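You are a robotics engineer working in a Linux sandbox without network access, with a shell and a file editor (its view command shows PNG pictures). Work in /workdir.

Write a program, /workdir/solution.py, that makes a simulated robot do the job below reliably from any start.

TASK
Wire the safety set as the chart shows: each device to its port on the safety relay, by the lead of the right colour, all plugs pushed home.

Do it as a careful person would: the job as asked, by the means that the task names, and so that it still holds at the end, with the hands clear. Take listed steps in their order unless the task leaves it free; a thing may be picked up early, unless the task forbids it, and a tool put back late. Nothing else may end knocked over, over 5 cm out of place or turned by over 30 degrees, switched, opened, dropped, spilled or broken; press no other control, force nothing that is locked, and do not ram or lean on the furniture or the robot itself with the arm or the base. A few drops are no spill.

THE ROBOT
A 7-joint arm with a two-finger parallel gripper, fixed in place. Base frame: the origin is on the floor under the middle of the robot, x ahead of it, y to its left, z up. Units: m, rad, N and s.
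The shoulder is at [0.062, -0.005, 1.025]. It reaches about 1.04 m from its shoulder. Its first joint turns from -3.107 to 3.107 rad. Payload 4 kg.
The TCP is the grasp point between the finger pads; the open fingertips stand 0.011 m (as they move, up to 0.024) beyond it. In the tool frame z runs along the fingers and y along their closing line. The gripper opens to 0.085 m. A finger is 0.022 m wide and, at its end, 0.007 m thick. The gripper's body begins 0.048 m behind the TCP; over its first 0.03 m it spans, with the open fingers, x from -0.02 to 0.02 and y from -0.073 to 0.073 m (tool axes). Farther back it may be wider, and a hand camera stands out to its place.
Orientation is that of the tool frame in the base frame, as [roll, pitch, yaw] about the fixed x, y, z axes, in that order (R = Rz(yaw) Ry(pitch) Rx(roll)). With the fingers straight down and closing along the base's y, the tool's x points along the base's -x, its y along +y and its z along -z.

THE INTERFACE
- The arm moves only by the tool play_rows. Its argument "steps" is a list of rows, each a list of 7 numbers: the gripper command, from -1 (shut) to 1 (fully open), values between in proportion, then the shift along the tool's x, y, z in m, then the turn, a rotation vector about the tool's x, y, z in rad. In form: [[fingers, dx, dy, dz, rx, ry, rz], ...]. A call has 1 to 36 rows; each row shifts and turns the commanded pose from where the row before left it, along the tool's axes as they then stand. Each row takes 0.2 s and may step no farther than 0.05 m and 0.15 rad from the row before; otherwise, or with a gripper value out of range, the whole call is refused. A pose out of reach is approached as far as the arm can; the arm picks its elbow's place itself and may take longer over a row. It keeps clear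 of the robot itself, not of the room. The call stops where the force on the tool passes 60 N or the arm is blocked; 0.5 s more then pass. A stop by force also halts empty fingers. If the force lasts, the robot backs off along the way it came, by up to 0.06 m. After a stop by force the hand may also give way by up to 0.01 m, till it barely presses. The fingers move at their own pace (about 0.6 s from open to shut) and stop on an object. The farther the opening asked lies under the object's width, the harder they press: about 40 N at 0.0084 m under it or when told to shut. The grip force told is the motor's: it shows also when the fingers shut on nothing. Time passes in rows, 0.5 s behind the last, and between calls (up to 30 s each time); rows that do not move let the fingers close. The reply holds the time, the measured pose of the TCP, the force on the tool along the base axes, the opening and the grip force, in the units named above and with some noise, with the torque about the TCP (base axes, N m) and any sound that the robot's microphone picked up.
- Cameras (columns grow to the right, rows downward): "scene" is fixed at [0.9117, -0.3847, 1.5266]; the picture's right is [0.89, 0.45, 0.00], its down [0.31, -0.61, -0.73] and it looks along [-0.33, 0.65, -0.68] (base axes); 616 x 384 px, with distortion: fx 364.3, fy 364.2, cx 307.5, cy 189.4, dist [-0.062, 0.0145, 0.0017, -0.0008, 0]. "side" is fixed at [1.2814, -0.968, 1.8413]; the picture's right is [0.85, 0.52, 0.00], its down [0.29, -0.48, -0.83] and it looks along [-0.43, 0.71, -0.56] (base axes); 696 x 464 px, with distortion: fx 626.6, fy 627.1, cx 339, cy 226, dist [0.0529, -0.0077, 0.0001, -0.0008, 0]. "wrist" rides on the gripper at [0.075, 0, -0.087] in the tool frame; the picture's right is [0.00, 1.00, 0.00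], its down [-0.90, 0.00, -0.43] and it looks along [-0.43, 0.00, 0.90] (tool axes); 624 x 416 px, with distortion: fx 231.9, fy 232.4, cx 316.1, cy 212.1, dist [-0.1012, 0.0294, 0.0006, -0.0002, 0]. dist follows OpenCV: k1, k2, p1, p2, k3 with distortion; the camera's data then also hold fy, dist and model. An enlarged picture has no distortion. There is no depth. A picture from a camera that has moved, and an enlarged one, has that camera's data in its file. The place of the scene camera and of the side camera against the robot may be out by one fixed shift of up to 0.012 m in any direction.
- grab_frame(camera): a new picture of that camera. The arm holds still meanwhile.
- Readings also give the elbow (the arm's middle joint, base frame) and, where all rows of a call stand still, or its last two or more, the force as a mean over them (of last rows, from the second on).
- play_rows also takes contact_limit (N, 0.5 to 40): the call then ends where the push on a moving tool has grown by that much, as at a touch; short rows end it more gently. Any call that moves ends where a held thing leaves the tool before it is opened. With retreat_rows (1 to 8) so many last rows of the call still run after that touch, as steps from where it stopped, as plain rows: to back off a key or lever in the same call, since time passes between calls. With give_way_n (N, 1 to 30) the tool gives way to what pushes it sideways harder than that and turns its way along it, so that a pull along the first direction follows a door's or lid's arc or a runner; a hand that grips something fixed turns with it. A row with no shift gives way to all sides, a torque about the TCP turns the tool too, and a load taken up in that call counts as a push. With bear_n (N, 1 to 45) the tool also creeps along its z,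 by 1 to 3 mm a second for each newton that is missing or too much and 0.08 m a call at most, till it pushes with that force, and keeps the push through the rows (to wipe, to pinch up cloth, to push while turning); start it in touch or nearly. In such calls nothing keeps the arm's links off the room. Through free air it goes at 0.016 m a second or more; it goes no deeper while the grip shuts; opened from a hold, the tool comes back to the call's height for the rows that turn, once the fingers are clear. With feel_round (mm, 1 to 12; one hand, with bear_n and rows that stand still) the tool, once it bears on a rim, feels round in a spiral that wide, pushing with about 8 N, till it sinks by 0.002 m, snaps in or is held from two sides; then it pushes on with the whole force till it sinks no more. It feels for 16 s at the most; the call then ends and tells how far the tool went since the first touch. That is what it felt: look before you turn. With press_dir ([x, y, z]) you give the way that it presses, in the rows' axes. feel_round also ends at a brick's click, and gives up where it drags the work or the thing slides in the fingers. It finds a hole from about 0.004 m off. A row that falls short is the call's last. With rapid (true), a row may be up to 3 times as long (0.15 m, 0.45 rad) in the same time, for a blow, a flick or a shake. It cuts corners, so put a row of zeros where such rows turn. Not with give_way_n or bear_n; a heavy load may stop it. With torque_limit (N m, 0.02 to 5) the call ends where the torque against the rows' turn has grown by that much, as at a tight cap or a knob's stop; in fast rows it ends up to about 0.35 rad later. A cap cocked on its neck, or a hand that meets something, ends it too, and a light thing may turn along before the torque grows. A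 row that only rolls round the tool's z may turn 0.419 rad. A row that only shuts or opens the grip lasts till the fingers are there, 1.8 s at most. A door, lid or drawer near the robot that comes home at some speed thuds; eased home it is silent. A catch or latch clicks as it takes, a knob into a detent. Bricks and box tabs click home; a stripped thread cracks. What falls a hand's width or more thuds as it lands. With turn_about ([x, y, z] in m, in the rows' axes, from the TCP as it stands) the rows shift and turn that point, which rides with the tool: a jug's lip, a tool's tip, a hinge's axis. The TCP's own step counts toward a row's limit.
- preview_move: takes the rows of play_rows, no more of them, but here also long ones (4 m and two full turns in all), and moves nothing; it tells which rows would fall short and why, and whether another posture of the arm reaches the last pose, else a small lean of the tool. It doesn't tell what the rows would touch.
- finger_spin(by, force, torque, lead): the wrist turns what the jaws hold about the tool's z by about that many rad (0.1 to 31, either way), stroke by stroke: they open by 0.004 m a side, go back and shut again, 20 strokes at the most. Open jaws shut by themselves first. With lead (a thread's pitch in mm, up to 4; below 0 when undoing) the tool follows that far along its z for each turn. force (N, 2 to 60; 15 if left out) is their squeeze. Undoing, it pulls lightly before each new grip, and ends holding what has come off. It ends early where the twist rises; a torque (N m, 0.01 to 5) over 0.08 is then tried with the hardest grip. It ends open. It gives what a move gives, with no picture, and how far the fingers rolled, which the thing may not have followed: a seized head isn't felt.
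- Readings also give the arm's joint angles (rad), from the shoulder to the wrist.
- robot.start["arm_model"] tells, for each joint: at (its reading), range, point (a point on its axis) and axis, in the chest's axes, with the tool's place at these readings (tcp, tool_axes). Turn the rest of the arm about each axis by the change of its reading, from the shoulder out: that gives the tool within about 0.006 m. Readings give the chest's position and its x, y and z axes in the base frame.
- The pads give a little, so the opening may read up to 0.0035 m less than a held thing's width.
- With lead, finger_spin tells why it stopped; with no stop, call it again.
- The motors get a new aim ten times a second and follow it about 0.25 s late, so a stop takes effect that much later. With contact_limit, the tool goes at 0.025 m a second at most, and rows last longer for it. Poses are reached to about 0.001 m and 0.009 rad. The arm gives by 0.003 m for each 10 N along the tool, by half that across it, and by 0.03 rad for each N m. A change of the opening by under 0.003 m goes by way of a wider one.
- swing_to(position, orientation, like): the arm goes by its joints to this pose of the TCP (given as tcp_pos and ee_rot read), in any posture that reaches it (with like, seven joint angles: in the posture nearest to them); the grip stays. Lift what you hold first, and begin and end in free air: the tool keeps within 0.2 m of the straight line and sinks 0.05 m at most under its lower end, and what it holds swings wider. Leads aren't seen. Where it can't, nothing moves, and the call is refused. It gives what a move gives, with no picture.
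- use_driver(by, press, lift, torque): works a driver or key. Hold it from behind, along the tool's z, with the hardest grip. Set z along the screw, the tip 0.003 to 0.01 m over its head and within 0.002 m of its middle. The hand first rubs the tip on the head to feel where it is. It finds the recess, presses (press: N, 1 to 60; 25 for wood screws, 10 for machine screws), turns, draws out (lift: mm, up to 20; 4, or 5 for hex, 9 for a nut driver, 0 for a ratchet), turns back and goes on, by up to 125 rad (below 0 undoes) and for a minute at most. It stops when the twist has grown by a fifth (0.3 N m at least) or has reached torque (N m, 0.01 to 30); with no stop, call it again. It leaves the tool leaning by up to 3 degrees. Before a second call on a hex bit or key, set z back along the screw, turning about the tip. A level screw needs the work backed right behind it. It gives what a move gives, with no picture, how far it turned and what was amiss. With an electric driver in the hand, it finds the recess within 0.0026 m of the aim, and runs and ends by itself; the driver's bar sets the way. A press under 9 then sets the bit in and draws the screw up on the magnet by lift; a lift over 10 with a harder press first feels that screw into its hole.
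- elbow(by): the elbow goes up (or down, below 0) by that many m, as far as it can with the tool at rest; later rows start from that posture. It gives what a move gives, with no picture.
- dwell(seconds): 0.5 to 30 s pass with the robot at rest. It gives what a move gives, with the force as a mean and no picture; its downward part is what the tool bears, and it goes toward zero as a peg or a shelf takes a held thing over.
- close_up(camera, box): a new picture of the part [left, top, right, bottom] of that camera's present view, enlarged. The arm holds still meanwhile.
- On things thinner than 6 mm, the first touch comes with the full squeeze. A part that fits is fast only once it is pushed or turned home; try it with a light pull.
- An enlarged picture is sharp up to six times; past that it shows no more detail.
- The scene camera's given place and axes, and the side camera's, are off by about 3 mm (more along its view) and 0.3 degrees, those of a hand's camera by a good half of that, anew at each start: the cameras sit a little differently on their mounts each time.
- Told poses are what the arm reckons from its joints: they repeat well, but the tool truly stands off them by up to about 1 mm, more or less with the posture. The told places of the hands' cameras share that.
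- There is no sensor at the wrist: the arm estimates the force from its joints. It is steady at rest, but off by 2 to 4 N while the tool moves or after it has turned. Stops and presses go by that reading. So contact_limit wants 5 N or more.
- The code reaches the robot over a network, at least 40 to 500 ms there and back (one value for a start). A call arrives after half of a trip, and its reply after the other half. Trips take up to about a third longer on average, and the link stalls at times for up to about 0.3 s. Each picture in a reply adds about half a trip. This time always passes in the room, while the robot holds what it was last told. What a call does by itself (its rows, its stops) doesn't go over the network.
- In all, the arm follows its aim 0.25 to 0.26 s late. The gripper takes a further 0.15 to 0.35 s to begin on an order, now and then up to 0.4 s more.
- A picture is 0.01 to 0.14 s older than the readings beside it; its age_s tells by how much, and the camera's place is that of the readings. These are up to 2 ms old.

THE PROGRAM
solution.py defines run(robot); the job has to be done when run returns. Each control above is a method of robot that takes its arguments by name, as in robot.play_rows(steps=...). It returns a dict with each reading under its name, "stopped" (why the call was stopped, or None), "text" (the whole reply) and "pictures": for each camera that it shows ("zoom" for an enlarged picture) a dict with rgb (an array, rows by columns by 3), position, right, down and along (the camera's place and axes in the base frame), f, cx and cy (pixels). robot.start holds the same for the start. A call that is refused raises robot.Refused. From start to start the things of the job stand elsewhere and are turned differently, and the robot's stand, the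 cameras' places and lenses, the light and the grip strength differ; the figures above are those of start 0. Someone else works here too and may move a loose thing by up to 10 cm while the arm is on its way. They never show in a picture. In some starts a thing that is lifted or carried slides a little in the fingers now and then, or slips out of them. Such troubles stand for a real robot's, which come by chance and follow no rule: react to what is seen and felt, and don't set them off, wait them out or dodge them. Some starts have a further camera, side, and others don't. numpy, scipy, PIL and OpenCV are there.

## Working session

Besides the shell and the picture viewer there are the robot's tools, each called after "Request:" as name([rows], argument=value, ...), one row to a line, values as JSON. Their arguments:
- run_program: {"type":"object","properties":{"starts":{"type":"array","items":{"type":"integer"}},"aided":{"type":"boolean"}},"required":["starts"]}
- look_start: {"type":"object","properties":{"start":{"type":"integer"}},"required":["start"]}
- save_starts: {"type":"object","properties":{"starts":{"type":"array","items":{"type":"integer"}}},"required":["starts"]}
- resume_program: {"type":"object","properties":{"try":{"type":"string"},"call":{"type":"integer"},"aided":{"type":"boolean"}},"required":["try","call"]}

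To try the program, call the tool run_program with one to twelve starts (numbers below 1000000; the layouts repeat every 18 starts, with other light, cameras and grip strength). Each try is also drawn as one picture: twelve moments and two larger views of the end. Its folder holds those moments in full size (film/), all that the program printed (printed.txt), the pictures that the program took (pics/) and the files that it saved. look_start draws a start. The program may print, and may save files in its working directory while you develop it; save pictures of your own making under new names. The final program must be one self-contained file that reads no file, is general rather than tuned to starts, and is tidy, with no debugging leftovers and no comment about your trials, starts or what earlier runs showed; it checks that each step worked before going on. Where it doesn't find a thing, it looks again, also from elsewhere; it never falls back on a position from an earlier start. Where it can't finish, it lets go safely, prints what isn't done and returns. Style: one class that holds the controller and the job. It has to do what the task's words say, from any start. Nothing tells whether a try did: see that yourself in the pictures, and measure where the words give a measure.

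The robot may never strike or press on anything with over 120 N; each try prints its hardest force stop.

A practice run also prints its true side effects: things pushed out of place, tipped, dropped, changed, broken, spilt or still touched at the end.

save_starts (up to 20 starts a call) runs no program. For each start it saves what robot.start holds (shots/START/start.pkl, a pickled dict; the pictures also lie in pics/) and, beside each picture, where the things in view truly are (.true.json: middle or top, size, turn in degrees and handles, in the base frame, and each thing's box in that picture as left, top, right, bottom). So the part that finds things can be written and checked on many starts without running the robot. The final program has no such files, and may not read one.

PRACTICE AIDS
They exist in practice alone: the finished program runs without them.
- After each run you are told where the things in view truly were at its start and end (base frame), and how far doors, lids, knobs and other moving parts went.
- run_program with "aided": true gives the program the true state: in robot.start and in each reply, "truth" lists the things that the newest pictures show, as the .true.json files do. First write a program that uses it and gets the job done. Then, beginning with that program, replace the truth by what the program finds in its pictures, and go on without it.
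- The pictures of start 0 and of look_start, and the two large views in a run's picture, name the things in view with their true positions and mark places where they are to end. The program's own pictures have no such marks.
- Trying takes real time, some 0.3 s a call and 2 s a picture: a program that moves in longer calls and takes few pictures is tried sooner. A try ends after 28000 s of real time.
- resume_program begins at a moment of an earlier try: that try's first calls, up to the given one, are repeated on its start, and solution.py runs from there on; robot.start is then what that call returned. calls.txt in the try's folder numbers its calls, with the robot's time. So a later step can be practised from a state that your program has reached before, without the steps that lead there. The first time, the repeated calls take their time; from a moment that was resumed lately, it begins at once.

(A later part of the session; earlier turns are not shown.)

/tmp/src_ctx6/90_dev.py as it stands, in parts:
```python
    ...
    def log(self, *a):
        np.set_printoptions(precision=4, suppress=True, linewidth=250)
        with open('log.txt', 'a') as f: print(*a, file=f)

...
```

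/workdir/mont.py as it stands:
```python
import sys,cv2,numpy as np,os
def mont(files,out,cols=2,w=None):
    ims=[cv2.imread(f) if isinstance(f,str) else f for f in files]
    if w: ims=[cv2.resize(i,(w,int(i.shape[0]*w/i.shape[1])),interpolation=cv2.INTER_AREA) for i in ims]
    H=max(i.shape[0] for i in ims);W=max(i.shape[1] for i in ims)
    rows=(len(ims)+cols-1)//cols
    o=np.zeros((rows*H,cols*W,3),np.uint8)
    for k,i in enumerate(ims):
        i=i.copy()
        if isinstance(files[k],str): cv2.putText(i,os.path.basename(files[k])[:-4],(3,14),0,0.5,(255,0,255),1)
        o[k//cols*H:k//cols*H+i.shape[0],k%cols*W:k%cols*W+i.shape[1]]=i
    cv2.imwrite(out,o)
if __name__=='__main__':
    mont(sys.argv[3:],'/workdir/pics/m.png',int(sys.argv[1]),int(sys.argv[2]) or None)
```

Request:
run_program(starts=[36,38,39,44], aided=true)

```text
start 36: the program ran to its end; ended at 941 s after 508 calls; force stops 0; side effects: none; picture: runs/023_start36/film.png
truly, at the start (base frame, m): yellow lead middle [0.587, 0.078, 0.743]; yellow plug middle [0.689, 0.126, 0.748], turned -79.0 degrees; yellow plug middle [0.7, 0.072, 0.748], turned -79.0 degrees; blue lead middle [0.224, 0.701, 0.743]; blue plug middle [0.29, 0.793, 0.748], turned -50.0 degrees; blue plug middle [0.326, 0.75, 0.748], turned -50.0 degrees; red lead middle [0.379, 0.609, 0.744]; red plug middle [0.45, 0.668, 0.748], turned -39.0 degrees; red plug middle [0.493, 0.632, 0.748], turned -39.0 degrees; orange lead middle [0.4, 0.344, 0.743]; orange plug middle [0.245, 0.464, 0.748], turned -133.0 degrees; orange plug middle [0.556, 0.226, 0.748], turned 58.0 degrees; green lead middle [0.851, -0.004, 0.743]; green plug middle [0.858, 0.109, 0.748], turned -18.0 degrees; green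 plug middle [0.91, 0.092, 0.748], turned -18.0 degrees
truly, at the end (base frame, m): yellow lead middle [0.316, 0.368, 0.76]; yellow plug middle [0.324, 0.501, 0.778], turned -45.0 degrees; yellow plug middle [0.448, 0.376, 0.778], turned -45.0 degrees; blue lead middle [0.367, 0.318, 0.758]; blue plug middle [0.373, 0.451, 0.778], turned -45.0 degrees; blue plug middle [0.499, 0.325, 0.778], turned -45.0 degrees; red lead middle [0.447, 0.286, 0.771]; red plug middle [0.574, 0.25, 0.778], turned -44.0 degrees; red plug middle [0.423, 0.402, 0.778], turned -45.0 degrees; orange lead middle [0.485, 0.21, 0.756]; orange plug middle [0.622, 0.202, 0.778], turned 135.0 degrees; orange plug middle [0.474, 0.351, 0.778], turned 136.0 degrees; green lead middle [0.53, 0.163, 0.76]; green plug middle [0.525, 0.3, 0.778], turned -45.0 degrees; green plug middle [0.67, 0.154, 0.778], turned -45.0 degrees; wiring chart middle [0.789, 0.442, 0.873], turned -36.0 degrees
All leads are wired and pushed home.

start 38: the program ran to its end; ended at 783 s after 400 calls; force stops 0; side effects: none; picture: runs/023_start38/film.png
truly, at the start (base frame, m): yellow lead middle [0.58, -0.416, 0.743]; yellow plug middle [0.678, -0.36, 0.748], turned -74.0 degrees; yellow plug middle [0.693, -0.414, 0.748], turned -75.0 degrees; blue lead middle [0.365, 0.387, 0.743]; blue plug middle [0.476, 0.411, 0.748], turned -92.0 degrees; blue plug middle [0.474, 0.355, 0.748], turned -92.0 degrees; red lead middle [0.559, 0.296, 0.743]; red plug middle [0.667, 0.329, 0.748], turned -87.0 degrees; red plug middle [0.67, 0.274, 0.748], turned -87.0 degrees; orange lead middle [0.387, -0.03, 0.743]; orange plug middle [0.39, 0.166, 0.748], turned 174.0 degrees; orange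 plug middle [0.387, -0.225, 0.748], turned 5.0 degrees; green lead middle [0.503, -0.485, 0.743]; green plug middle [0.617, -0.494, 0.748], turned -104.0 degrees; green plug middle [0.598, -0.545, 0.748], turned -111.0 degrees
truly, at the end (base frame, m): yellow lead middle [0.384, 0.084, 0.761]; yellow plug middle [0.483, 0.175, 0.778], turned -90.0 degrees; yellow plug middle [0.483, -0.001, 0.778], turned -90.0 degrees; blue lead middle [0.384, 0.017, 0.759]; blue plug middle [0.483, 0.105, 0.778], turned -90.0 degrees; blue plug middle [0.483, -0.073, 0.778], turned -90.0 degrees; red lead middle [0.392, -0.072, 0.758]; red plug middle [0.483, 0.035, 0.778], turned -90.0 degrees; red plug middle [0.483, -0.179, 0.778], turned -90.0 degrees; orange lead middle [0.392, -0.144, 0.756]; orange plug middle [0.483, -0.247, 0.778], turned 90.0 degrees; orange plug middle [0.483, -0.037, 0.778], turned 90.0 degrees; green lead middle [0.389, -0.212, 0.76]; green plug middle [0.483, -0.109, 0.778], turned -90.0 degrees; green plug middle [0.483, -0.315, 0.778], turned -90.0 degrees; wiring chart middle [0.732, -0.019, 0.873], turned -88.0 degrees
All leads are wired and pushed home.

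start 39: the program ran to its end; ended at 1014 s after 510 calls; force stops 0; side effects: none; picture: runs/023_start39/film.png
truly, at the start (base frame, m): yellow lead middle [0.613, 0.039, 0.743]; yellow plug middle [0.667, 0.138, 0.748], turned -43.0 degrees; yellow plug middle [0.708, 0.1, 0.748], turned -43.0 degrees; blue lead middle [0.11, 0.664, 0.743]; blue plug middle [0.137, 0.773, 0.748], turned -28.0 degrees; blue plug middle [0.186, 0.747, 0.748], turned -28.0 degrees; red lead middle [0.288, 0.655, 0.743]; red plug middle [0.328, 0.761, 0.748], turned -35.0 degrees; red plug middle [0.373, 0.729, 0.748], turned -35.0 degrees; orange lead middle [0.444, 0.32, 0.743]; orange plug middle [0.302, 0.455, 0.748], turned -139.0 degrees; orange plug middle [0.587, 0.186, 0.748], turned 52.0 degrees; green lead middle [0.889, 0.049, 0.743]; green plug middle [0.885, 0.162, 0.748], turned -12.0 degrees; green plug middle [0.939, 0.151, 0.748], turned -12.0 degrees
truly, at the end (base frame, m): yellow lead middle [0.281, 0.403, 0.761]; yellow plug middle [0.288, 0.536, 0.778], turned -45.0 degrees; yellow plug middle [0.413, 0.412, 0.778], turned -45.0 degrees; blue lead middle [0.33, 0.354, 0.759]; blue plug middle [0.338, 0.486, 0.778], turned -45.0 degrees; blue plug middle [0.464, 0.361, 0.778], turned -45.0 degrees; red lead middle [0.398, 0.298, 0.757]; red plug middle [0.387, 0.437, 0.778], turned -45.0 degrees; red plug middle [0.539, 0.286, 0.778], turned -45.0 degrees; orange lead middle [0.449, 0.247, 0.756]; orange plug middle [0.438, 0.386, 0.778], turned -44.0 degrees; orange plug middle [0.587, 0.238, 0.778], turned -46.0 degrees; green lead middle [0.497, 0.196, 0.762]; green plug middle [0.489, 0.335, 0.778], turned -45.0 degrees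; green plug middle [0.635, 0.189, 0.779], turned -45.0 degrees; wiring chart middle [0.715, 0.536, 0.873], turned -36.0 degrees
All leads are wired and pushed home.

start 44: the program ran to its end; ended at 1302 s after 623 calls; force stops 0; side effects: ss red lead is still touched; picture: runs/023_start44/film.png
truly, at the start (base frame, m): yellow lead middle [0.801, 0.065, 0.743]; yellow plug middle [0.795, 0.178, 0.748], turned -12.0 degrees; yellow plug middle [0.849, 0.167, 0.748], turned -12.0 degrees; blue lead middle [0.199, 0.694, 0.743]; blue plug middle [0.265, 0.786, 0.748], turned -50.0 degrees; blue plug middle [0.301, 0.743, 0.748], turned -50.0 degrees; red lead middle [0.363, 0.568, 0.747]; red plug middle [0.399, 0.605, 0.748], turned -8.0 degrees; red plug middle [0.454, 0.597, 0.748], turned -8.0 degrees; orange lead middle [0.398, 0.266, 0.743]; orange plug middle [0.258, 0.403, 0.748], turned -139.0 degrees; orange plug middle [0.54, 0.131, 0.748], turned 51.0 degrees; green lead middle [0.805, -0.013, 0.745]; green plug middle [0.875, 0.076, 0.748], turned -53.0 degrees; green plug middle [0.91, 0.032, 0.748], turned -52.0 degrees; wiring chart middle [0.697, 0.471, 0.873], turned -52.0 degrees
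truly, at the end (base frame, m): yellow lead middle [0.28, 0.335, 0.76]; yellow plug middle [0.288, 0.465, 0.778], turned -45.0 degrees; yellow plug middle [0.413, 0.34, 0.778], turned -42.0 degrees; blue lead middle [0.33, 0.284, 0.758]; blue plug middle [0.338, 0.415, 0.778], turned -44.0 degrees; blue plug middle [0.464, 0.29, 0.778], turned -45.0 degrees; red lead middle [0.516, 0.084, 0.762]; red plug middle [0.539, 0.215, 0.778], turned 135.0 degrees; red plug middle [0.604, 0.094, 0.748], turned -3.0 degrees; orange lead middle [0.45, 0.175, 0.756]; orange plug middle [0.587, 0.167, 0.778], turned 133.0 degrees; orange plug middle [0.438, 0.315, 0.778], turned 135.0 degrees; green lead middle [0.494, 0.127, 0.757]; green plug middle [0.489, 0.264, 0.778], turned -45.0 degrees; green plug middle [0.635, 0.119, 0.778], turned -45.0 degrees; wiring chart middle [0.697, 0.471, 0.873], turned -52.0 degrees
dev stop KeyboardInterrupt('dev limit') ['red']
```

```bash
cd /workdir; for s in 36 44; do echo "== $s"; python3 lg.py 23 $s | sed 's/ elbow \([0-9.-]*\) \([0-9.-]*\)/ e\1>\2/g' | cut -c1-420; done
```

```text
== 36
 !!36  stopped in row 16: the force on the tool changed by as much as was asked; the commanded p
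87 orange: pick(-0.10,0.24,1.7 o28 t0.0 c0.2) e1.11>0.76 #30 first(-0.1 -0.21 1.0 0.0) push1.0
157 orange: pick(-0.09,0.10,1.2 o28 t0.0 c-1.0) #42 second(0.0) !!188  stopped in row 10: the force on the tool changed by as much as was asked; the commanded p push9.3(no snap) push0.0
213 red: pick(0.09,0.29,5.1 o28 t0.15 cable0.109 c0.0) ~2.8 ~2.8 ~2.4 ~2.8 ~2.4 ~2.0 ~2.4 ~2.4 park([-0.1 0.41] 2.75 1.5)
306 red: pick(-0.13,0.34,-2.6 o28 t0.0 c1.0) e1.29>0.83 #65 first(-0.1 -0.142 1.0 0.0) push-0.1
387 red: pick(-0.22,0.06,3.1 o28 t0.0 c1.0) e1.25>0.73 #77 second(0.072) e0.32>0.72 !!434  stopped in row 10: the force on the tool changed by as much as was asked; the commanded p push8.6(no snap) push0.1
465 blue: pick(0.16,0.39,-0.0 o28 t0.3 c1.0) #90 first(-0.1 -0.036 1.0 0.0) !!510  stopped in row 10: the force on the tool changed by as much as was asked; the commanded p push6.6(no snap) push4.0 !!521  heard: pop !!525  stopped in row 8: the force on the tool changed by as much as was asked; the commanded po push14.6(no snap) park([-0.1 0.44] 1.57 1.86)
562 blue: pick(-0.10,0.45,1.6 o28 t0.0 c0.8) #103 first(-0.1 -0.036 1.0 0.45) e1.05>0.82 push0.2
623 blue: pick(-0.07,0.23,1.1 o28 t0.0 c-1.0) #113 second(0.142) push0.0
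667 yellow: pick(-0.06,-0.36,-0.6 o28 t0.0 c1.0) #123 first(-0.1 0.036 1.0 0.0) push-0.3
718 yellow: pick(-0.09,0.29,1.2 o28 t0.0 c-0.6) #131 second(0.212) push-0.1
760 green: pick(0.02,-0.47,0.0 o28 t0.3 cable0.062 c-1.0) ~2.8 ~2.8 ~3.2 ~2.8 ~2.8 ~2.8 ~2.8 ~2.8 park([-0.1 0.41] 2.75 1.15)
836 green: pick(-0.16,0.43,2.8 o28 t0.0 c0.2) e1.14>0.8 #145 first(-0.1 -0.072 -1.0 0.15) e0.33>0.73 push-0.1
888 green: pick(-0.06,-0.35,-1.2 o28 t0.0 c0.4) #151 second(-0.278) push0.3 insp#155 blue -0.036 out1.3 fit0.89 END 941.3 [] {'orange': np.int64(0), 'red': np.int64(1), 'blue': np.int64(1), 'yellow': np.int64(0),
== 44
 !!36  stopped in row 12: the force on the tool changed by as much as was asked; the commanded p
87 orange: pick(-0.08,0.19,1.6 o28 t0.0 c0.1) e1.09>0.79 #28 first(-0.1 -0.21 1.0 0.0) push-0.1
156 orange: pick(-0.10,0.10,1.2 o28 t0.0 c-1.0) #38 second(0.0) push-0.2
204 red: pick(0.11,0.27,4.6 o28 t0.15 cable0.064 c1.0) ~2.0 ~2.0 ~2.0 ~2.0 ~2.4 ~2.4 ~3.1 ~2.0 park([-0.1 0.41] 2.75 0.93) e0.43>0.68 !!289  stopped in row 5: the force on the tool changed by as much as was asked; the commanded po
307 red: pick(-0.06,0.40,3.0 o28 t0.0 cable0.055 c1.0) e1.27>0.78 ~2.0 ~2.7 ~3.1 ~3.1 ~3.1 ~2.7 ~3.1 ~3.1 park([-0.1 0.41] 2.75 0.89) slide#59red:[0.0018,-0.0029]
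386 red: pick(-0.11,0.35,6.0 o38 t0.0 cable0.058 c1.0) e0.37>0.76 ~3.1 ~3.1 ~3.1 ~3.1 ~3.1 ~3.1 ~3.1 ~3.1 park([-0.1 0.41] 2.75 0.89)
470 blue: pick(0.19,0.40,-0.1 o28 t0.3 c1.0) #68 first(-0.14 -0.036 1.0 0.74) e0.44>0.72 push-0.5
539 blue: pick(-0.08,0.18,1.0 o28 t0.0 cable0.057 c-0.9) ~7.1 ~14.3 second(0.142) push-1.3
595 green: pick(0.12,-0.48,-0.1 o28 t0.4 c-1.0) e1.17>1.14 #88 first(-0.1 -0.072 -1.0 0.0) e1.17>0.87 e0.21>0.73 push-0.4
662 green: NOGRIP pull(-0.072) !!681  heard: pop first(-0.1 -0.072 -1.0 0.45) push-0.3
726 green: NOGRIP pull(-0.072) !!744  heard: pop first(-0.1 -0.072 -1.0 0.9) push-0.6
790 green: pick(-0.17,-0.17,5.8 o28 t0.0 cable0.122 c1.0) e0.35>0.71 ~3.1 ~3.1 ~3.1 ~3.1 ~3.1 ~2.4 ~2.4 ~15.0 ~15.0 second(-0.278) push-1.2
871 yellow: pick(0.03,-0.43,0.3 o28 t0.0 cable0.146 c1.0) ~3.1 ~2.7 ~3.1 ~3.1 ~3.1 ~3.1 ~3.1 ~2.7 park([-0.1 -0.52] 3.53 0.93) e1.07>0.83
961 yellow: pick(-0.15,-0.55,-2.4 o28 t0.0 c1.0) #134 first(-0.1 0.036 1.0 0.87) push-0.2
1021 yellow: pick(-0.09,0.33,1.3 o26 t0.0 c-0.9) e1.16>0.76 #142 second(0.212) push0.4
1063 red: pick(-0.04,0.43,0.3 o28 t0.0 c-1.0) #150 first(-0.1 0.072 -1.0 1.0) e0.37>0.75 push-0.5
1113 red: NOGRIP pull(0.072) !!1129  heard: pop first(-0.1 0.072 -1.0 1.45) push-0.3
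1160 red: e0.27>0.74 pick(-0.12,-0.14,4.5 o28 t0.0 cable0.115 c0.4) ~2.0 ~2.0 ~2.4 ~2.0 ~2.0 ~2.0 ~2.4 ~2.4 second(-0.142) !!1213  heard: pop
1216 red: pick(-0.18,0.01,1.5 o22 t0.0 c-1.0) e1.21>0.76 #165 second(-0.142) push-0.4 insp#169 red 0.072 out-2.9 fit0.14
1270 red: pick(-0.12,-0.30,5.8 o28 t0.0 cable0.051 c1.0) ~1.7 ~2.0 ~2.4 Traceback (most recent call last): File "solution.py", line 1319, in run self.wire_up() ~~~~~~~~~~~~^^ File "solution.py", line 1274, in wire_up self.advance(colour) ~~~~~~~~~~~~^^^^^^^^ File "solution.py", line 1227, in advance if self.pick(colour, grip) if grip else filled and self.pull_out((loose + filled)[0]): ~~~~~~~~~^^^^^^^^^^^^^^ File "so
```

```bash
cd /workdir && for s in 38 39; do echo "== $s"; python3 lg.py 23 $s | sed 's/ elbow \([0-9.-]*\) \([0-9.-]*\)/ e\1>\2/g; s/stopped in row [0-9]*: the force on the tool changed by as much as was asked; the commanded po\?/touch/g' | cut -c1-330; done; python3 lg.py 23 44 315 365 -v | cut -c1-170
```

```text
== 38
 !!46  touch
95 orange: pick(-0.11,0.20,1.6 o28 t0.0 c0.2) #28 first(-0.1 -0.21 1.0 0.0) push-0.4
163 orange: e0.36>0.76 pick(-0.09,0.10,1.2 o28 t0.0 c-1.0) e1.06>0.75 #38 second(0.0) push-0.2
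218 red: pick(0.17,0.31,0.1 o28 t0.0 c1.0) #50 first(-0.1 -0.142 1.0 0.0) e0.44>0.74 push-0.2
284 red: pick(-0.09,0.01,0.6 o22 t0.0 cable0.098 c-1.0) ~3.2 ~3.2 ~2.9 ~7.7 ~9.3 ~14.7 second(0.072) push-0.5
349 blue: pick(-0.03,0.39,-0.0 o28 t0.0 c1.0) #70 first(-0.1 -0.036 1.0 0.0) push-0.7
404 blue: e0.37>0.73 pick(-0.06,0.16,0.9 o28 t0.0 cable0.135 c-0.9) ~3.2 ~3.2 ~3.2 ~2.9 ~9.6 ~14.7 second(0.142) push-1.0
465 yellow: pick(0.19,-0.38,0.3 o28 t0.2 c1.0) e1.14>1.13 #86 first(-0.1 0.036 1.0 0.0) e1.15>0.78 push-0.8
524 yellow: pick(-0.11,0.17,0.6 o28 t0.0 cable0.102 c-1.0) ~3.2 ~3.2 ~2.9 ~2.6 ~9.3 ~14.7 second(0.212) push-1.1
584 green: pick(0.04,-0.45,5.7 o28 t0.0 cable0.078 c-0.6) ~3.2 ~3.2 ~3.2 ~2.9 ~2.6 ~2.9 ~2.6 ~2.6 park([-0.1 -0.46] 3.53 0.82)
656 green: pick(-0.08,-0.45,-3.0 o28 t0.0 cable0.069 c-1.0) ~2.6 ~2.6 ~15.4 ~14.7 first(-0.1 -0.072 -1.0 0.0) e0.3>0.71 push-0.7
729 green: pick(-0.07,-0.35,-1.3 o28 t0.0 c0.2) #114 second(-0.278) push-0.5 insp#118 green -0.072 out1.2 fit0.86 END 782.5 [] {'orange': np.int64(0), 'red': np.int64(0), 'blue': np.int64(0), 'yellow': np.int64(0),
== 39
 !!37  touch
95 orange: pick(-0.07,-0.09,4.8 o28 t0.0 cable0.154 c0.7) ~3.5 ~3.5 ~3.5 ~3.2 ~2.9 ~14.7 ~14.7 first(-0.1 -0.21 1.0 0.0) push-0.5
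189 orange: pick(-0.13,0.10,1.4 o28 t0.0 c-1.0) #42 second(0.0) push-0.7
245 red: pick(0.17,0.34,0.2 o28 t0.3 c-1.0) #54 first(-0.1 0.072 -1.0 0.89) e0.43>0.75 push2.9(no snap) push-0.8 e1.08>0.89
330 red: pick(-0.18,-0.06,5.0 o28 t0.0 cable0.111 c1.0) e0.24>0.71 ~3.5 ~3.5 ~2.9 ~15.2 ~14.7 second(-0.142) e1.07>0.74 push-1.4
409 blue: pick(0.06,0.43,0.3 o28 t0.1 c1.0) #79 first(-0.1 -0.036 1.0 0.0) push-1.4
473 blue: NOGRIP pull(-0.036) !!493  heard: pop first(-0.1 -0.036 1.0 0.45) push-1.2
535 blue: pick(-0.10,0.12,0.5 o28 t0.0 cable0.076 c-1.0) ~3.2 ~6.7 ~14.7 second(0.142) held#99 [ 15.2 1.1 1.5 -5.2 -398.1] 0.71
600 blue: pick(-0.10,0.27,1.4 o28 t0.0 c-0.1) e1.11>0.77 #107 second(0.142) push-1.1
653 yellow: pick(0.02,-0.38,0.1 o28 t0.1 c1.0) #117 first(-0.1 0.036 1.0 0.0) push-0.6
712 yellow: pick(-0.07,0.29,1.2 o28 t0.0 c-0.2) #125 second(0.212) push-1.2
760 green: pick(0.01,-0.60,5.6 o28 t0.3 cable0.158 c1.0) ~2.9 ~2.9 ~0.3 missed
796 green: pick(0.02,-0.52,0.3 o28 t0.3 cable0.143 c-1.0) ~3.2 ~2.9 ~2.9 ~3.2 ~3.2 ~3.2 ~3.2 ~3.2 park([-0.1 0.41] 2.75 1.18) e1.08>0.81
877 green: pick(-0.13,0.46,1.9 o28 t0.0 c-1.0) #145 first(-0.1 -0.072 -1.0 0.0) push-0.6
929 green: pick(-0.10,-0.23,5.7 o28 t0.0 cable0.126 c1.0) e0.4>0.73 ~3.5 ~3.5 ~3.5 ~3.5 ~2.9 ~3.2 ~7.7 ~14.7 second(-0.278) push-1.3 insp#154 yellow 0.212 out1.2 fit0.89 insp#155 green -0.072 out1.2 fit0.89 insp#156 green -0.278 out1.6 fit0.97 END 1013.6 [] {'orange': np.int64(0), 'red': np.int64(0), 'blue': np.int64(2), 'yellow

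 . 53 315.3 [-0.1179 0.4162 0.3107] err [1.4 0.8 0.7] ang [0.764 0.002 0.001] F [-0.4 0.2 -0.4] gap 0.0279 pick(-0.06,0.40,3.0 o28 t0.0 cable0.055 c1.0)
 . 55 322.4 [-0.057 0.3998 0.3093] err [ 0.7 0.5 -0.7] ang [ 2.998 -0.002 -0.003] F [-0.9 1.3 0.5] gap 0.0279
 . 55 324.3 [-0.0573 0.3997 0.3093] err None ang [ 2.996 -0.002 -0.003] F [-0.3 2. -0.2] gap 0.0279 elbow 1.27 0.78
 . 55 326.5 [-0.0577 0.3996 0.0641] err [-0.1 0.3 -0. ] ang [2.996 0. 0. ] F [-0. 1.1 -0.5] gap 0.0279
 . 56 328.1 [-0.0574 0.3984 0.0424] err [ 0.3 -0.6 0.3] ang [2.956 0.001 0.001] F [-0.1 0.5 0.4] gap 0.0279
 . 56 329.7 [-0.0577 0.3992 0.0241] err [-0.1 0.1 -0. ] ang [2.956 0.001 0.001] F [-0.6 0.4 -1.1] gap 0.0279
 . 56 331.6 [-0.0577 0.3992 0.0243] err [0.1 0.1 0.2] ang [2.956 0.001 0.001] F [-0.6 -0.3 -1.4] gap 0.002
 . 56 335.2 [-0.0578 0.3991 0.0244] err None ang [ 2.956 0.003 -0.001] F [ 0.2 -0.2 -1.5] gap 0.002 ~2.0
 . 56 338.2 [-0.0575 0.3997 0.0243] err None ang [2.959 0.001 0.005] F [1.9 0.6 1.5] gap 0.0027 ~2.7
 . 56 341.5 [-0.0576 0.3993 0.0243] err None ang [2.959 0. 0.002] F [1.7 0.4 0.5] gap 0.0031 ~3.1
 . 56 345.0 [-0.0575 0.3991 0.0243] err None ang [2.959 0.002 0. ] F [1.3 0.4 0.4] gap 0.0031 ~3.1
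 . 56 348.4 [-0.0575 0.3993 0.0243] err None ang [ 2.959 0.004 -0. ] F [ 0.2 -1.2 -0.1] gap 0.0031 ~3.1
 . 56 351.8 [-0.057 0.399 0.0243] err None ang [ 2.959 0.004 -0. ] F [-0.4 0.4 -1.5] gap 0.0027 ~2.7
 . 56 355.0 [-0.0572 0.3995 0.0243] err None ang [2.958 0.001 0.004] F [1.1 1.6 0.9] gap 0.0031 ~3.1
 . 56 358.6 [-0.0577 0.3991 0.0243] err None ang [2.959 0. 0.002] F [0.1 1.6 1.2] gap 0.0031 ~3.1
 . 56 362.9 [-0.0577 0.4 0.4498] err [-0.1 0.9 -0.2] ang [2.959 0.11 0.088] F [-0.1 0.5 -1.5] gap 0.0027 park([-0.1 0.41] 2.75 0.89)
```

```bash
cd /workdir && cat dv.py; grep -n "watch\|^pick\|^T \|park" runs/023_start44/log.txt | sed -n 8,24p | cut -c1-200; ls runs/023_start44/film | head -20
```

```text
import pickle, glob, os, sys, cv2, numpy as np
np.set_printoptions(precision=4, suppress=True, linewidth=200)
from solution import *
from mont import mont
def rd(n): return '/workdir/runs/%03d_start%d' % n if isinstance(n, tuple) else glob.glob(f'/workdir/runs/{n:03d}_*')[0]
def lv(run, k):
    v = pickle.load(open(f'{rd(run)}/v{k:03d}.pkl', 'rb'))
    v['rgb'] = cv2.imdecode(v['rgb'], 1).astype(np.float32) / 240
    return v
def bgr(im, text=None):
    im = np.ascontiguousarray(np.clip(im[..., ::-1] * 255, 0, 255).astype(np.uint8))
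    if text is not None: cv2.putText(im, str(text), (3, 14), 0, 0.5, (255, 0, 255), 1)
    return im
def show(ims, cols=3, w=None): mont(ims, '/workdir/pics/m.png', cols, w)
def draw_fit(v,pose,text=None):
    import solution
    im=bgr(v['rgb'],text)
    for L in project(v,plug_edges(pose,v['eye'])):
        cv2.polylines(im,[np.round(np.nan_to_num(L)*8).astype(np.int32)],False,(0,255,0),1,cv2.LINE_AA,3)
    f,c,m=solution.DBG
    for p,k in zip(f.reshape(-1,2),c.ravel()):
        if np.isfinite(p).all(): cv2.circle(im,tuple(np.round(p).astype(int).tolist()),1,(255,0,255) if k else (255,255,0),-1)
    return im
COL=dict(red=(0,0,255),orange=(0,140,255),yellow=(0,230,230),green=(0,180,0),blue=(255,80,0))
def draw_map(v,solids,text=None,cable=True):
    im=bgr(sample(v,bench_points(0.006))*0.7+0.2)
    maps=lead_maps(v,solids)
    px=lambda p:tuple(np.round(cells(p)[::-1]).astype(int).tolist())
    for c,m in maps.items():
        im[m>0]=COL[c]
    for c,m in maps.items():
        for p in find_plugs(m): cv2.arrowedLine(im,px(p[:3]-.014*heading(p[3])),px(p[:3]+.036*heading(p[3])),(0,0,0),2)
        if cable:
          for p in find_cable(m): cv2.line(im,px(p[:3]-.004*heading(p[3]+1.57)),px(p[:3]+.004*heading(p[3]+1.57)),(0,0,0),1)
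    im=np.ascontiguousarray(im[::-1,::-1])
    if text is not None: cv2.putText(im, str(text), (3, 24), 0, 0.8, (255, 0, 255), 2)
    return im
if __name__ == '__main__':
    run = eval(sys.argv[1]); show([bgr(lv(run, int(k))['rgb'], k) for k in sys.argv[4:]], int(sys.argv[2]), int(sys.argv[3]) or None)
70:watch 33 151.7 [0.14 0.22] ['red', 'blue'] 
72:watch 35 158.4 [ 0.09 -0.41] ['yellow', 'green'] 
75:watch 37 164.1 [-0.08 -0.1 ] ['orange'] 
77:pick 164.1 orange [-0.0953  0.0994  0.0078  1.1984] 0.028 0.0 0.0 0.0 -1.0
95:T 41 193.7 y0.14,-0.35 y0.17,-0.40 b0.19,0.45 b0.19,0.40 r0.16,0.23 r0.19,0.19 o-0.02,-0.21 o-0.02,-0.00 g0.12,-0.48 g0.12,-0.53
98:watch 43 200.2 [0.14 0.22] ['red', 'blue'] 
100:watch 45 206.3 [ 0.09 -0.41] ['yellow', 'green'] 
103:watch 47 212.6 [0.14 0.22] ['red', 'blue'] 
105:pick 212.6 red [0.1083 0.2723 0.0021 4.6489] 0.028 0.15 0.0 0.064 1.0
128:park 264.0 red [-0.1   0.41] 2.75 0.93
137:T 49 293.0 y0.14,-0.35 y0.17,-0.40 b0.19,0.45 b0.19,0.40 r-0.09,0.41 r-0.02,0.35 o-0.02,-0.21 o-0.02,-0.00 g0.12,-0.48 g0.12,-0.53
140:watch 51 302.6 [0.02 0.36] ['red', 'blue'] 
142:watch 53 309.6 [ 0.09 -0.41] ['yellow', 'green'] 
145:watch 55 317.1 [-0.13  0.41] ['red', 'blue'] 
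147:pick 317.1 red [-0.0577  0.3993  0.0021  2.9939] 0.028 0.0 0.0 0.055 1.0
172:park 362.9 red [-0.1   0.41] 2.75 0.89
178:T 57 379.8 y0.14,-0.35 y0.17,-0.40 b0.19,0.45 b0.19,0.40 r-0.03,0.37 r-0.08,0.32 o-0.02,-0.21 o-0.02,-0.00 g0.12,-0.48 g0.12,-0.53
00_0s.png
01_53s.png
02_99s.png
03_145s.png
04_232s.png
05_368s.png
06_527s.png
07_686s.png
08_820s.png
09_948s.png
10_1114s.png
11_1302s.png
```

```bash
cd /workdir && python3 dv.py "(23,44)" 3 520 47 48 55 56 59 60
```

```text
(no output)
```

View /workdir/pics/m.png

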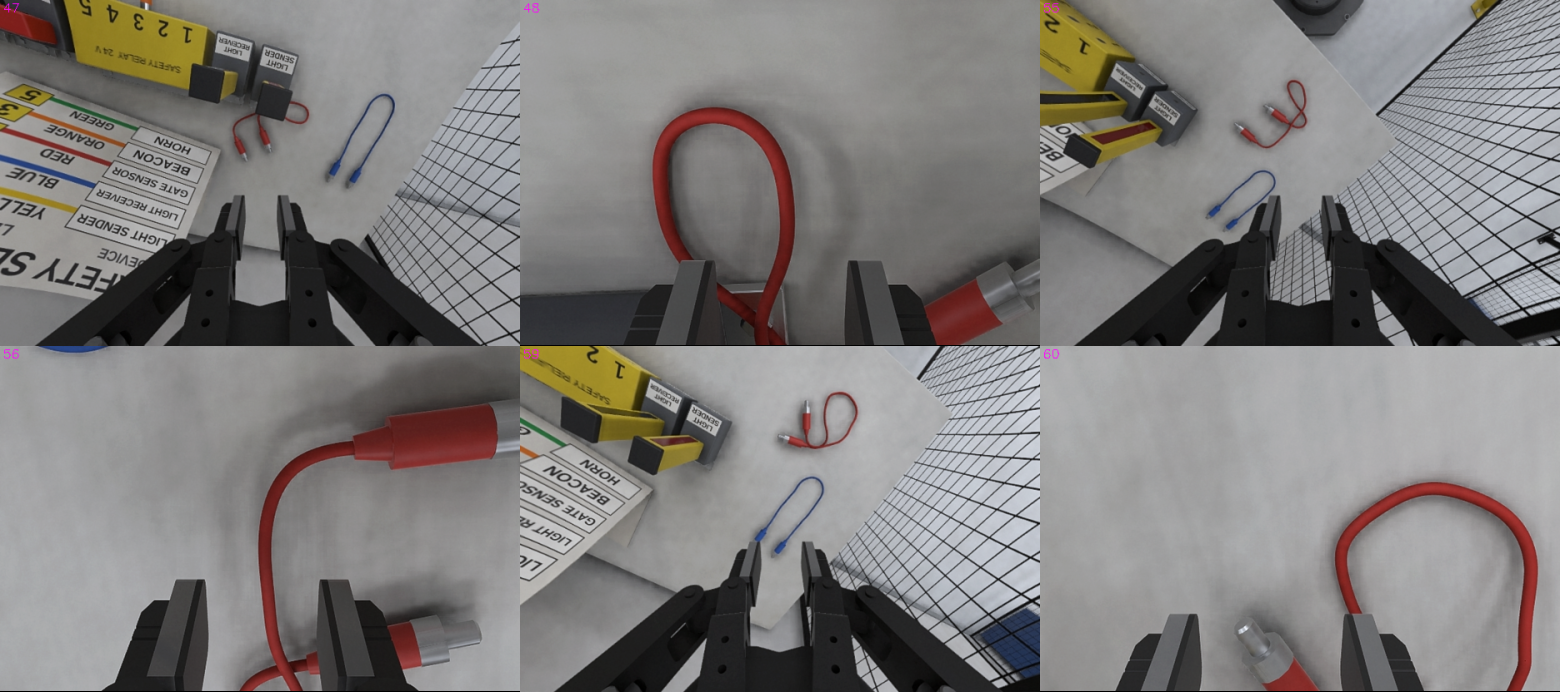

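```bash
cd /workdir && cat t19.py; python3 t19.py 23 fail 39 44
```

```text
# replays the grip planner on the survey views of a run
from dv import *
import re,time
run=int(sys.argv[1]); only=sys.argv[2]; ims=[]
for st in map(int,sys.argv[3:]):
    k=None; start=pickle.load(open(f'runs/{run:03d}_start{st}/start.pkl','rb')); maps={}
    for l in open(f'runs/{run:03d}_start{st}/log.txt'):
        if l.startswith('watch'): k=int(l.split()[1])
        if l.startswith('grip') and (only=='all' or 'False' in l) and float(l.split()[1])<(900 if st==20 else 9999):
            c=l.split()[2]; v=lv((run,st),k); w=Wiring.__new__(Wiring); w.seated=v['seated']; w.chart=v['chart']; w.start=start; w.origin=v['origin']; w.axes=v['frame']
            w.sockets=dict(yellow=(.036,.212),blue=(-.036,.142),red=(.072,-.142),orange=(0.,-.21),green=(-.072,-.278))
            w.in_sight=lead_maps(v,w.solids()); w.maps={a:b for a,b in w.in_sight.items() if b.any()}; w.speeds={}; w.bad_grips=[]; w.landings=Counter(); w.find_lead=lambda c:w.in_sight[c].sum()>400
            if only=='all' and w.filled(c): continue
            t=time.time(); g=w.find_grip(c); t=time.time()-t
            im=bgr(sample(v,bench_points(0.006)))
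            px=lambda p:tuple(np.round(cells(p)[::-1]).astype(int).tolist())
            ctr=g.part[:2] if g else middle_of(w.in_sight[c]) if w.in_sight[c].any() else np.zeros(2)
            if g: cv2.arrowedLine(im,px(g.part[:3]),px(g.part[:3]+.03*heading(g.part[3])),(255,0,255),2)
            i=int(np.clip(cells(ctr)[0],160,470)); j=int(np.clip(cells(ctr)[1],170,1060)); im=np.ascontiguousarray(im[i-160:i+160,j-170:j+170][::-1,::-1])
            cv2.putText(im,f'{st}:{k} {c} {t:.1f}s',(3,20),0,.6,(255,0,255),2)
            if g: cv2.putText(im,'o%d t%.1f r%.1f l%.2f c%.1f'%(g.opening*1000,*g[2:]),(3,310),0,.6,(255,0,255),2)
            ims.append((g is None,im))
print(len(ims),sum(a for a,_ in ims)); ims=[b for _,b in sorted(ims,key=lambda t:t[0])]; show(ims[:54],9,220)
4 4
```

View /workdir/pics/m.png

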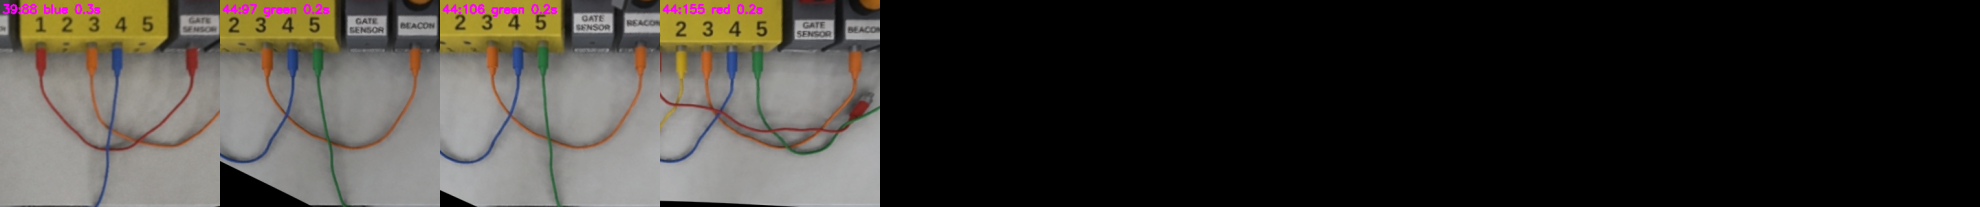

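```bash
cd /workdir && cat > land2.py <<'EOF'
# landings: for each 'first', the curl at the pick, the side, and where the free plug was at the next truth line
import sys,re,glob
for d in sorted(sum((glob.glob(f'runs/{int(r):03d}_start*') for r in sys.argv[1:]),[])):
    pend=None; how=''
    for l in open(d+'/log.txt'):
        p=l.replace('[',' ').replace(']',' ').split()
        if l.startswith('pick'): how='c%+.1f t%.1f'%(float(p[-1]),float(p[-4]))
        if l.startswith('pull'): how='pulled   '
        if l.startswith('first'): pend=(p[2],float(p[3]),float(p[4]),float(p[5]),how)
        if l.startswith('park'): pend=None
        if l.startswith('T ') and pend:
            c,x,y,s,h=pend; pend=None
            P=[tuple(map(float,q[1:].split(','))) for q in p[3:] if q[0]==c[0]]
            P=[q for q in P if abs(q[0]+.02)>.011 or abs(q[1]-y)>.011]
            print(d[5:],c.ljust(6),h,'x',x,'y',y,'side',int(s),'->',[(q[0],round((q[1]-y)*s,2)) for q in P])
EOF
python3 land2.py 23 | sort -k2,2
```

```text
023_start36 blue   c+0.8 t0.0 x -0.1 y -0.036 side 1 -> [(-0.07, 0.27)]
023_start38 blue   c+1.0 t0.0 x -0.1 y -0.036 side 1 -> [(0.01, 0.3)]
023_start39 blue   c+1.0 t0.1 x -0.1 y -0.036 side 1 -> [(-0.25, 0.04)]
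023_start39 blue   pulled    x -0.1 y -0.036 side 1 -> [(-0.03, 0.19)]
023_start44 blue   c+1.0 t0.3 x -0.14 y -0.036 side 1 -> [(-0.05, 0.27)]
023_start36 green  c+0.2 t0.0 x -0.1 y -0.072 side -1 -> [(-0.06, 0.27)]
023_start38 green  c-1.0 t0.0 x -0.1 y -0.072 side -1 -> [(-0.07, 0.28)]
023_start39 green  c-1.0 t0.0 x -0.1 y -0.072 side -1 -> [(-0.02, 0.27)]
023_start44 green  c-1.0 t0.4 x -0.1 y -0.072 side -1 -> [(-0.25, 0.05)]
023_start44 green  pulled    x -0.1 y -0.072 side -1 -> [(-0.03, 0.13)]
023_start44 green  pulled    x -0.1 y -0.072 side -1 -> [(-0.25, 0.03)]
023_start36 orange c+0.2 t0.0 x -0.1 y -0.21 side 1 -> [(-0.09, 0.32)]
023_start38 orange c+0.2 t0.0 x -0.1 y -0.21 side 1 -> [(-0.09, 0.32)]
023_start39 orange c+0.7 t0.0 x -0.1 y -0.21 side 1 -> [(-0.13, 0.31)]
023_start44 orange c+0.1 t0.0 x -0.1 y -0.21 side 1 -> [(-0.09, 0.31)]
023_start36 red    c+1.0 t0.0 x -0.1 y -0.142 side 1 -> [(-0.23, 0.21)]
023_start38 red    c+1.0 t0.0 x -0.1 y -0.142 side 1 -> [(-0.02, 0.23)]
023_start39 red    c-1.0 t0.3 x -0.1 y 0.072 side -1 -> [(-0.15, 0.24)]
023_start44 red    c-1.0 t0.0 x -0.1 y 0.072 side -1 -> [(-0.08, 0.31)]
023_start44 red    pulled    x -0.1 y 0.072 side -1 -> [(-0.09, 0.31)]
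023_start36 yellow c+1.0 t0.0 x -0.1 y 0.036 side 1 -> [(-0.08, 0.25)]
023_start38 yellow c+1.0 t0.2 x -0.1 y 0.036 side 1 -> [(-0.02, 0.19)]
023_start39 yellow c+1.0 t0.1 x -0.1 y 0.036 side 1 -> [(-0.07, 0.25)]
023_start44 yellow c+1.0 t0.0 x -0.1 y 0.036 side 1 -> [(-0.09, 0.29)]
```

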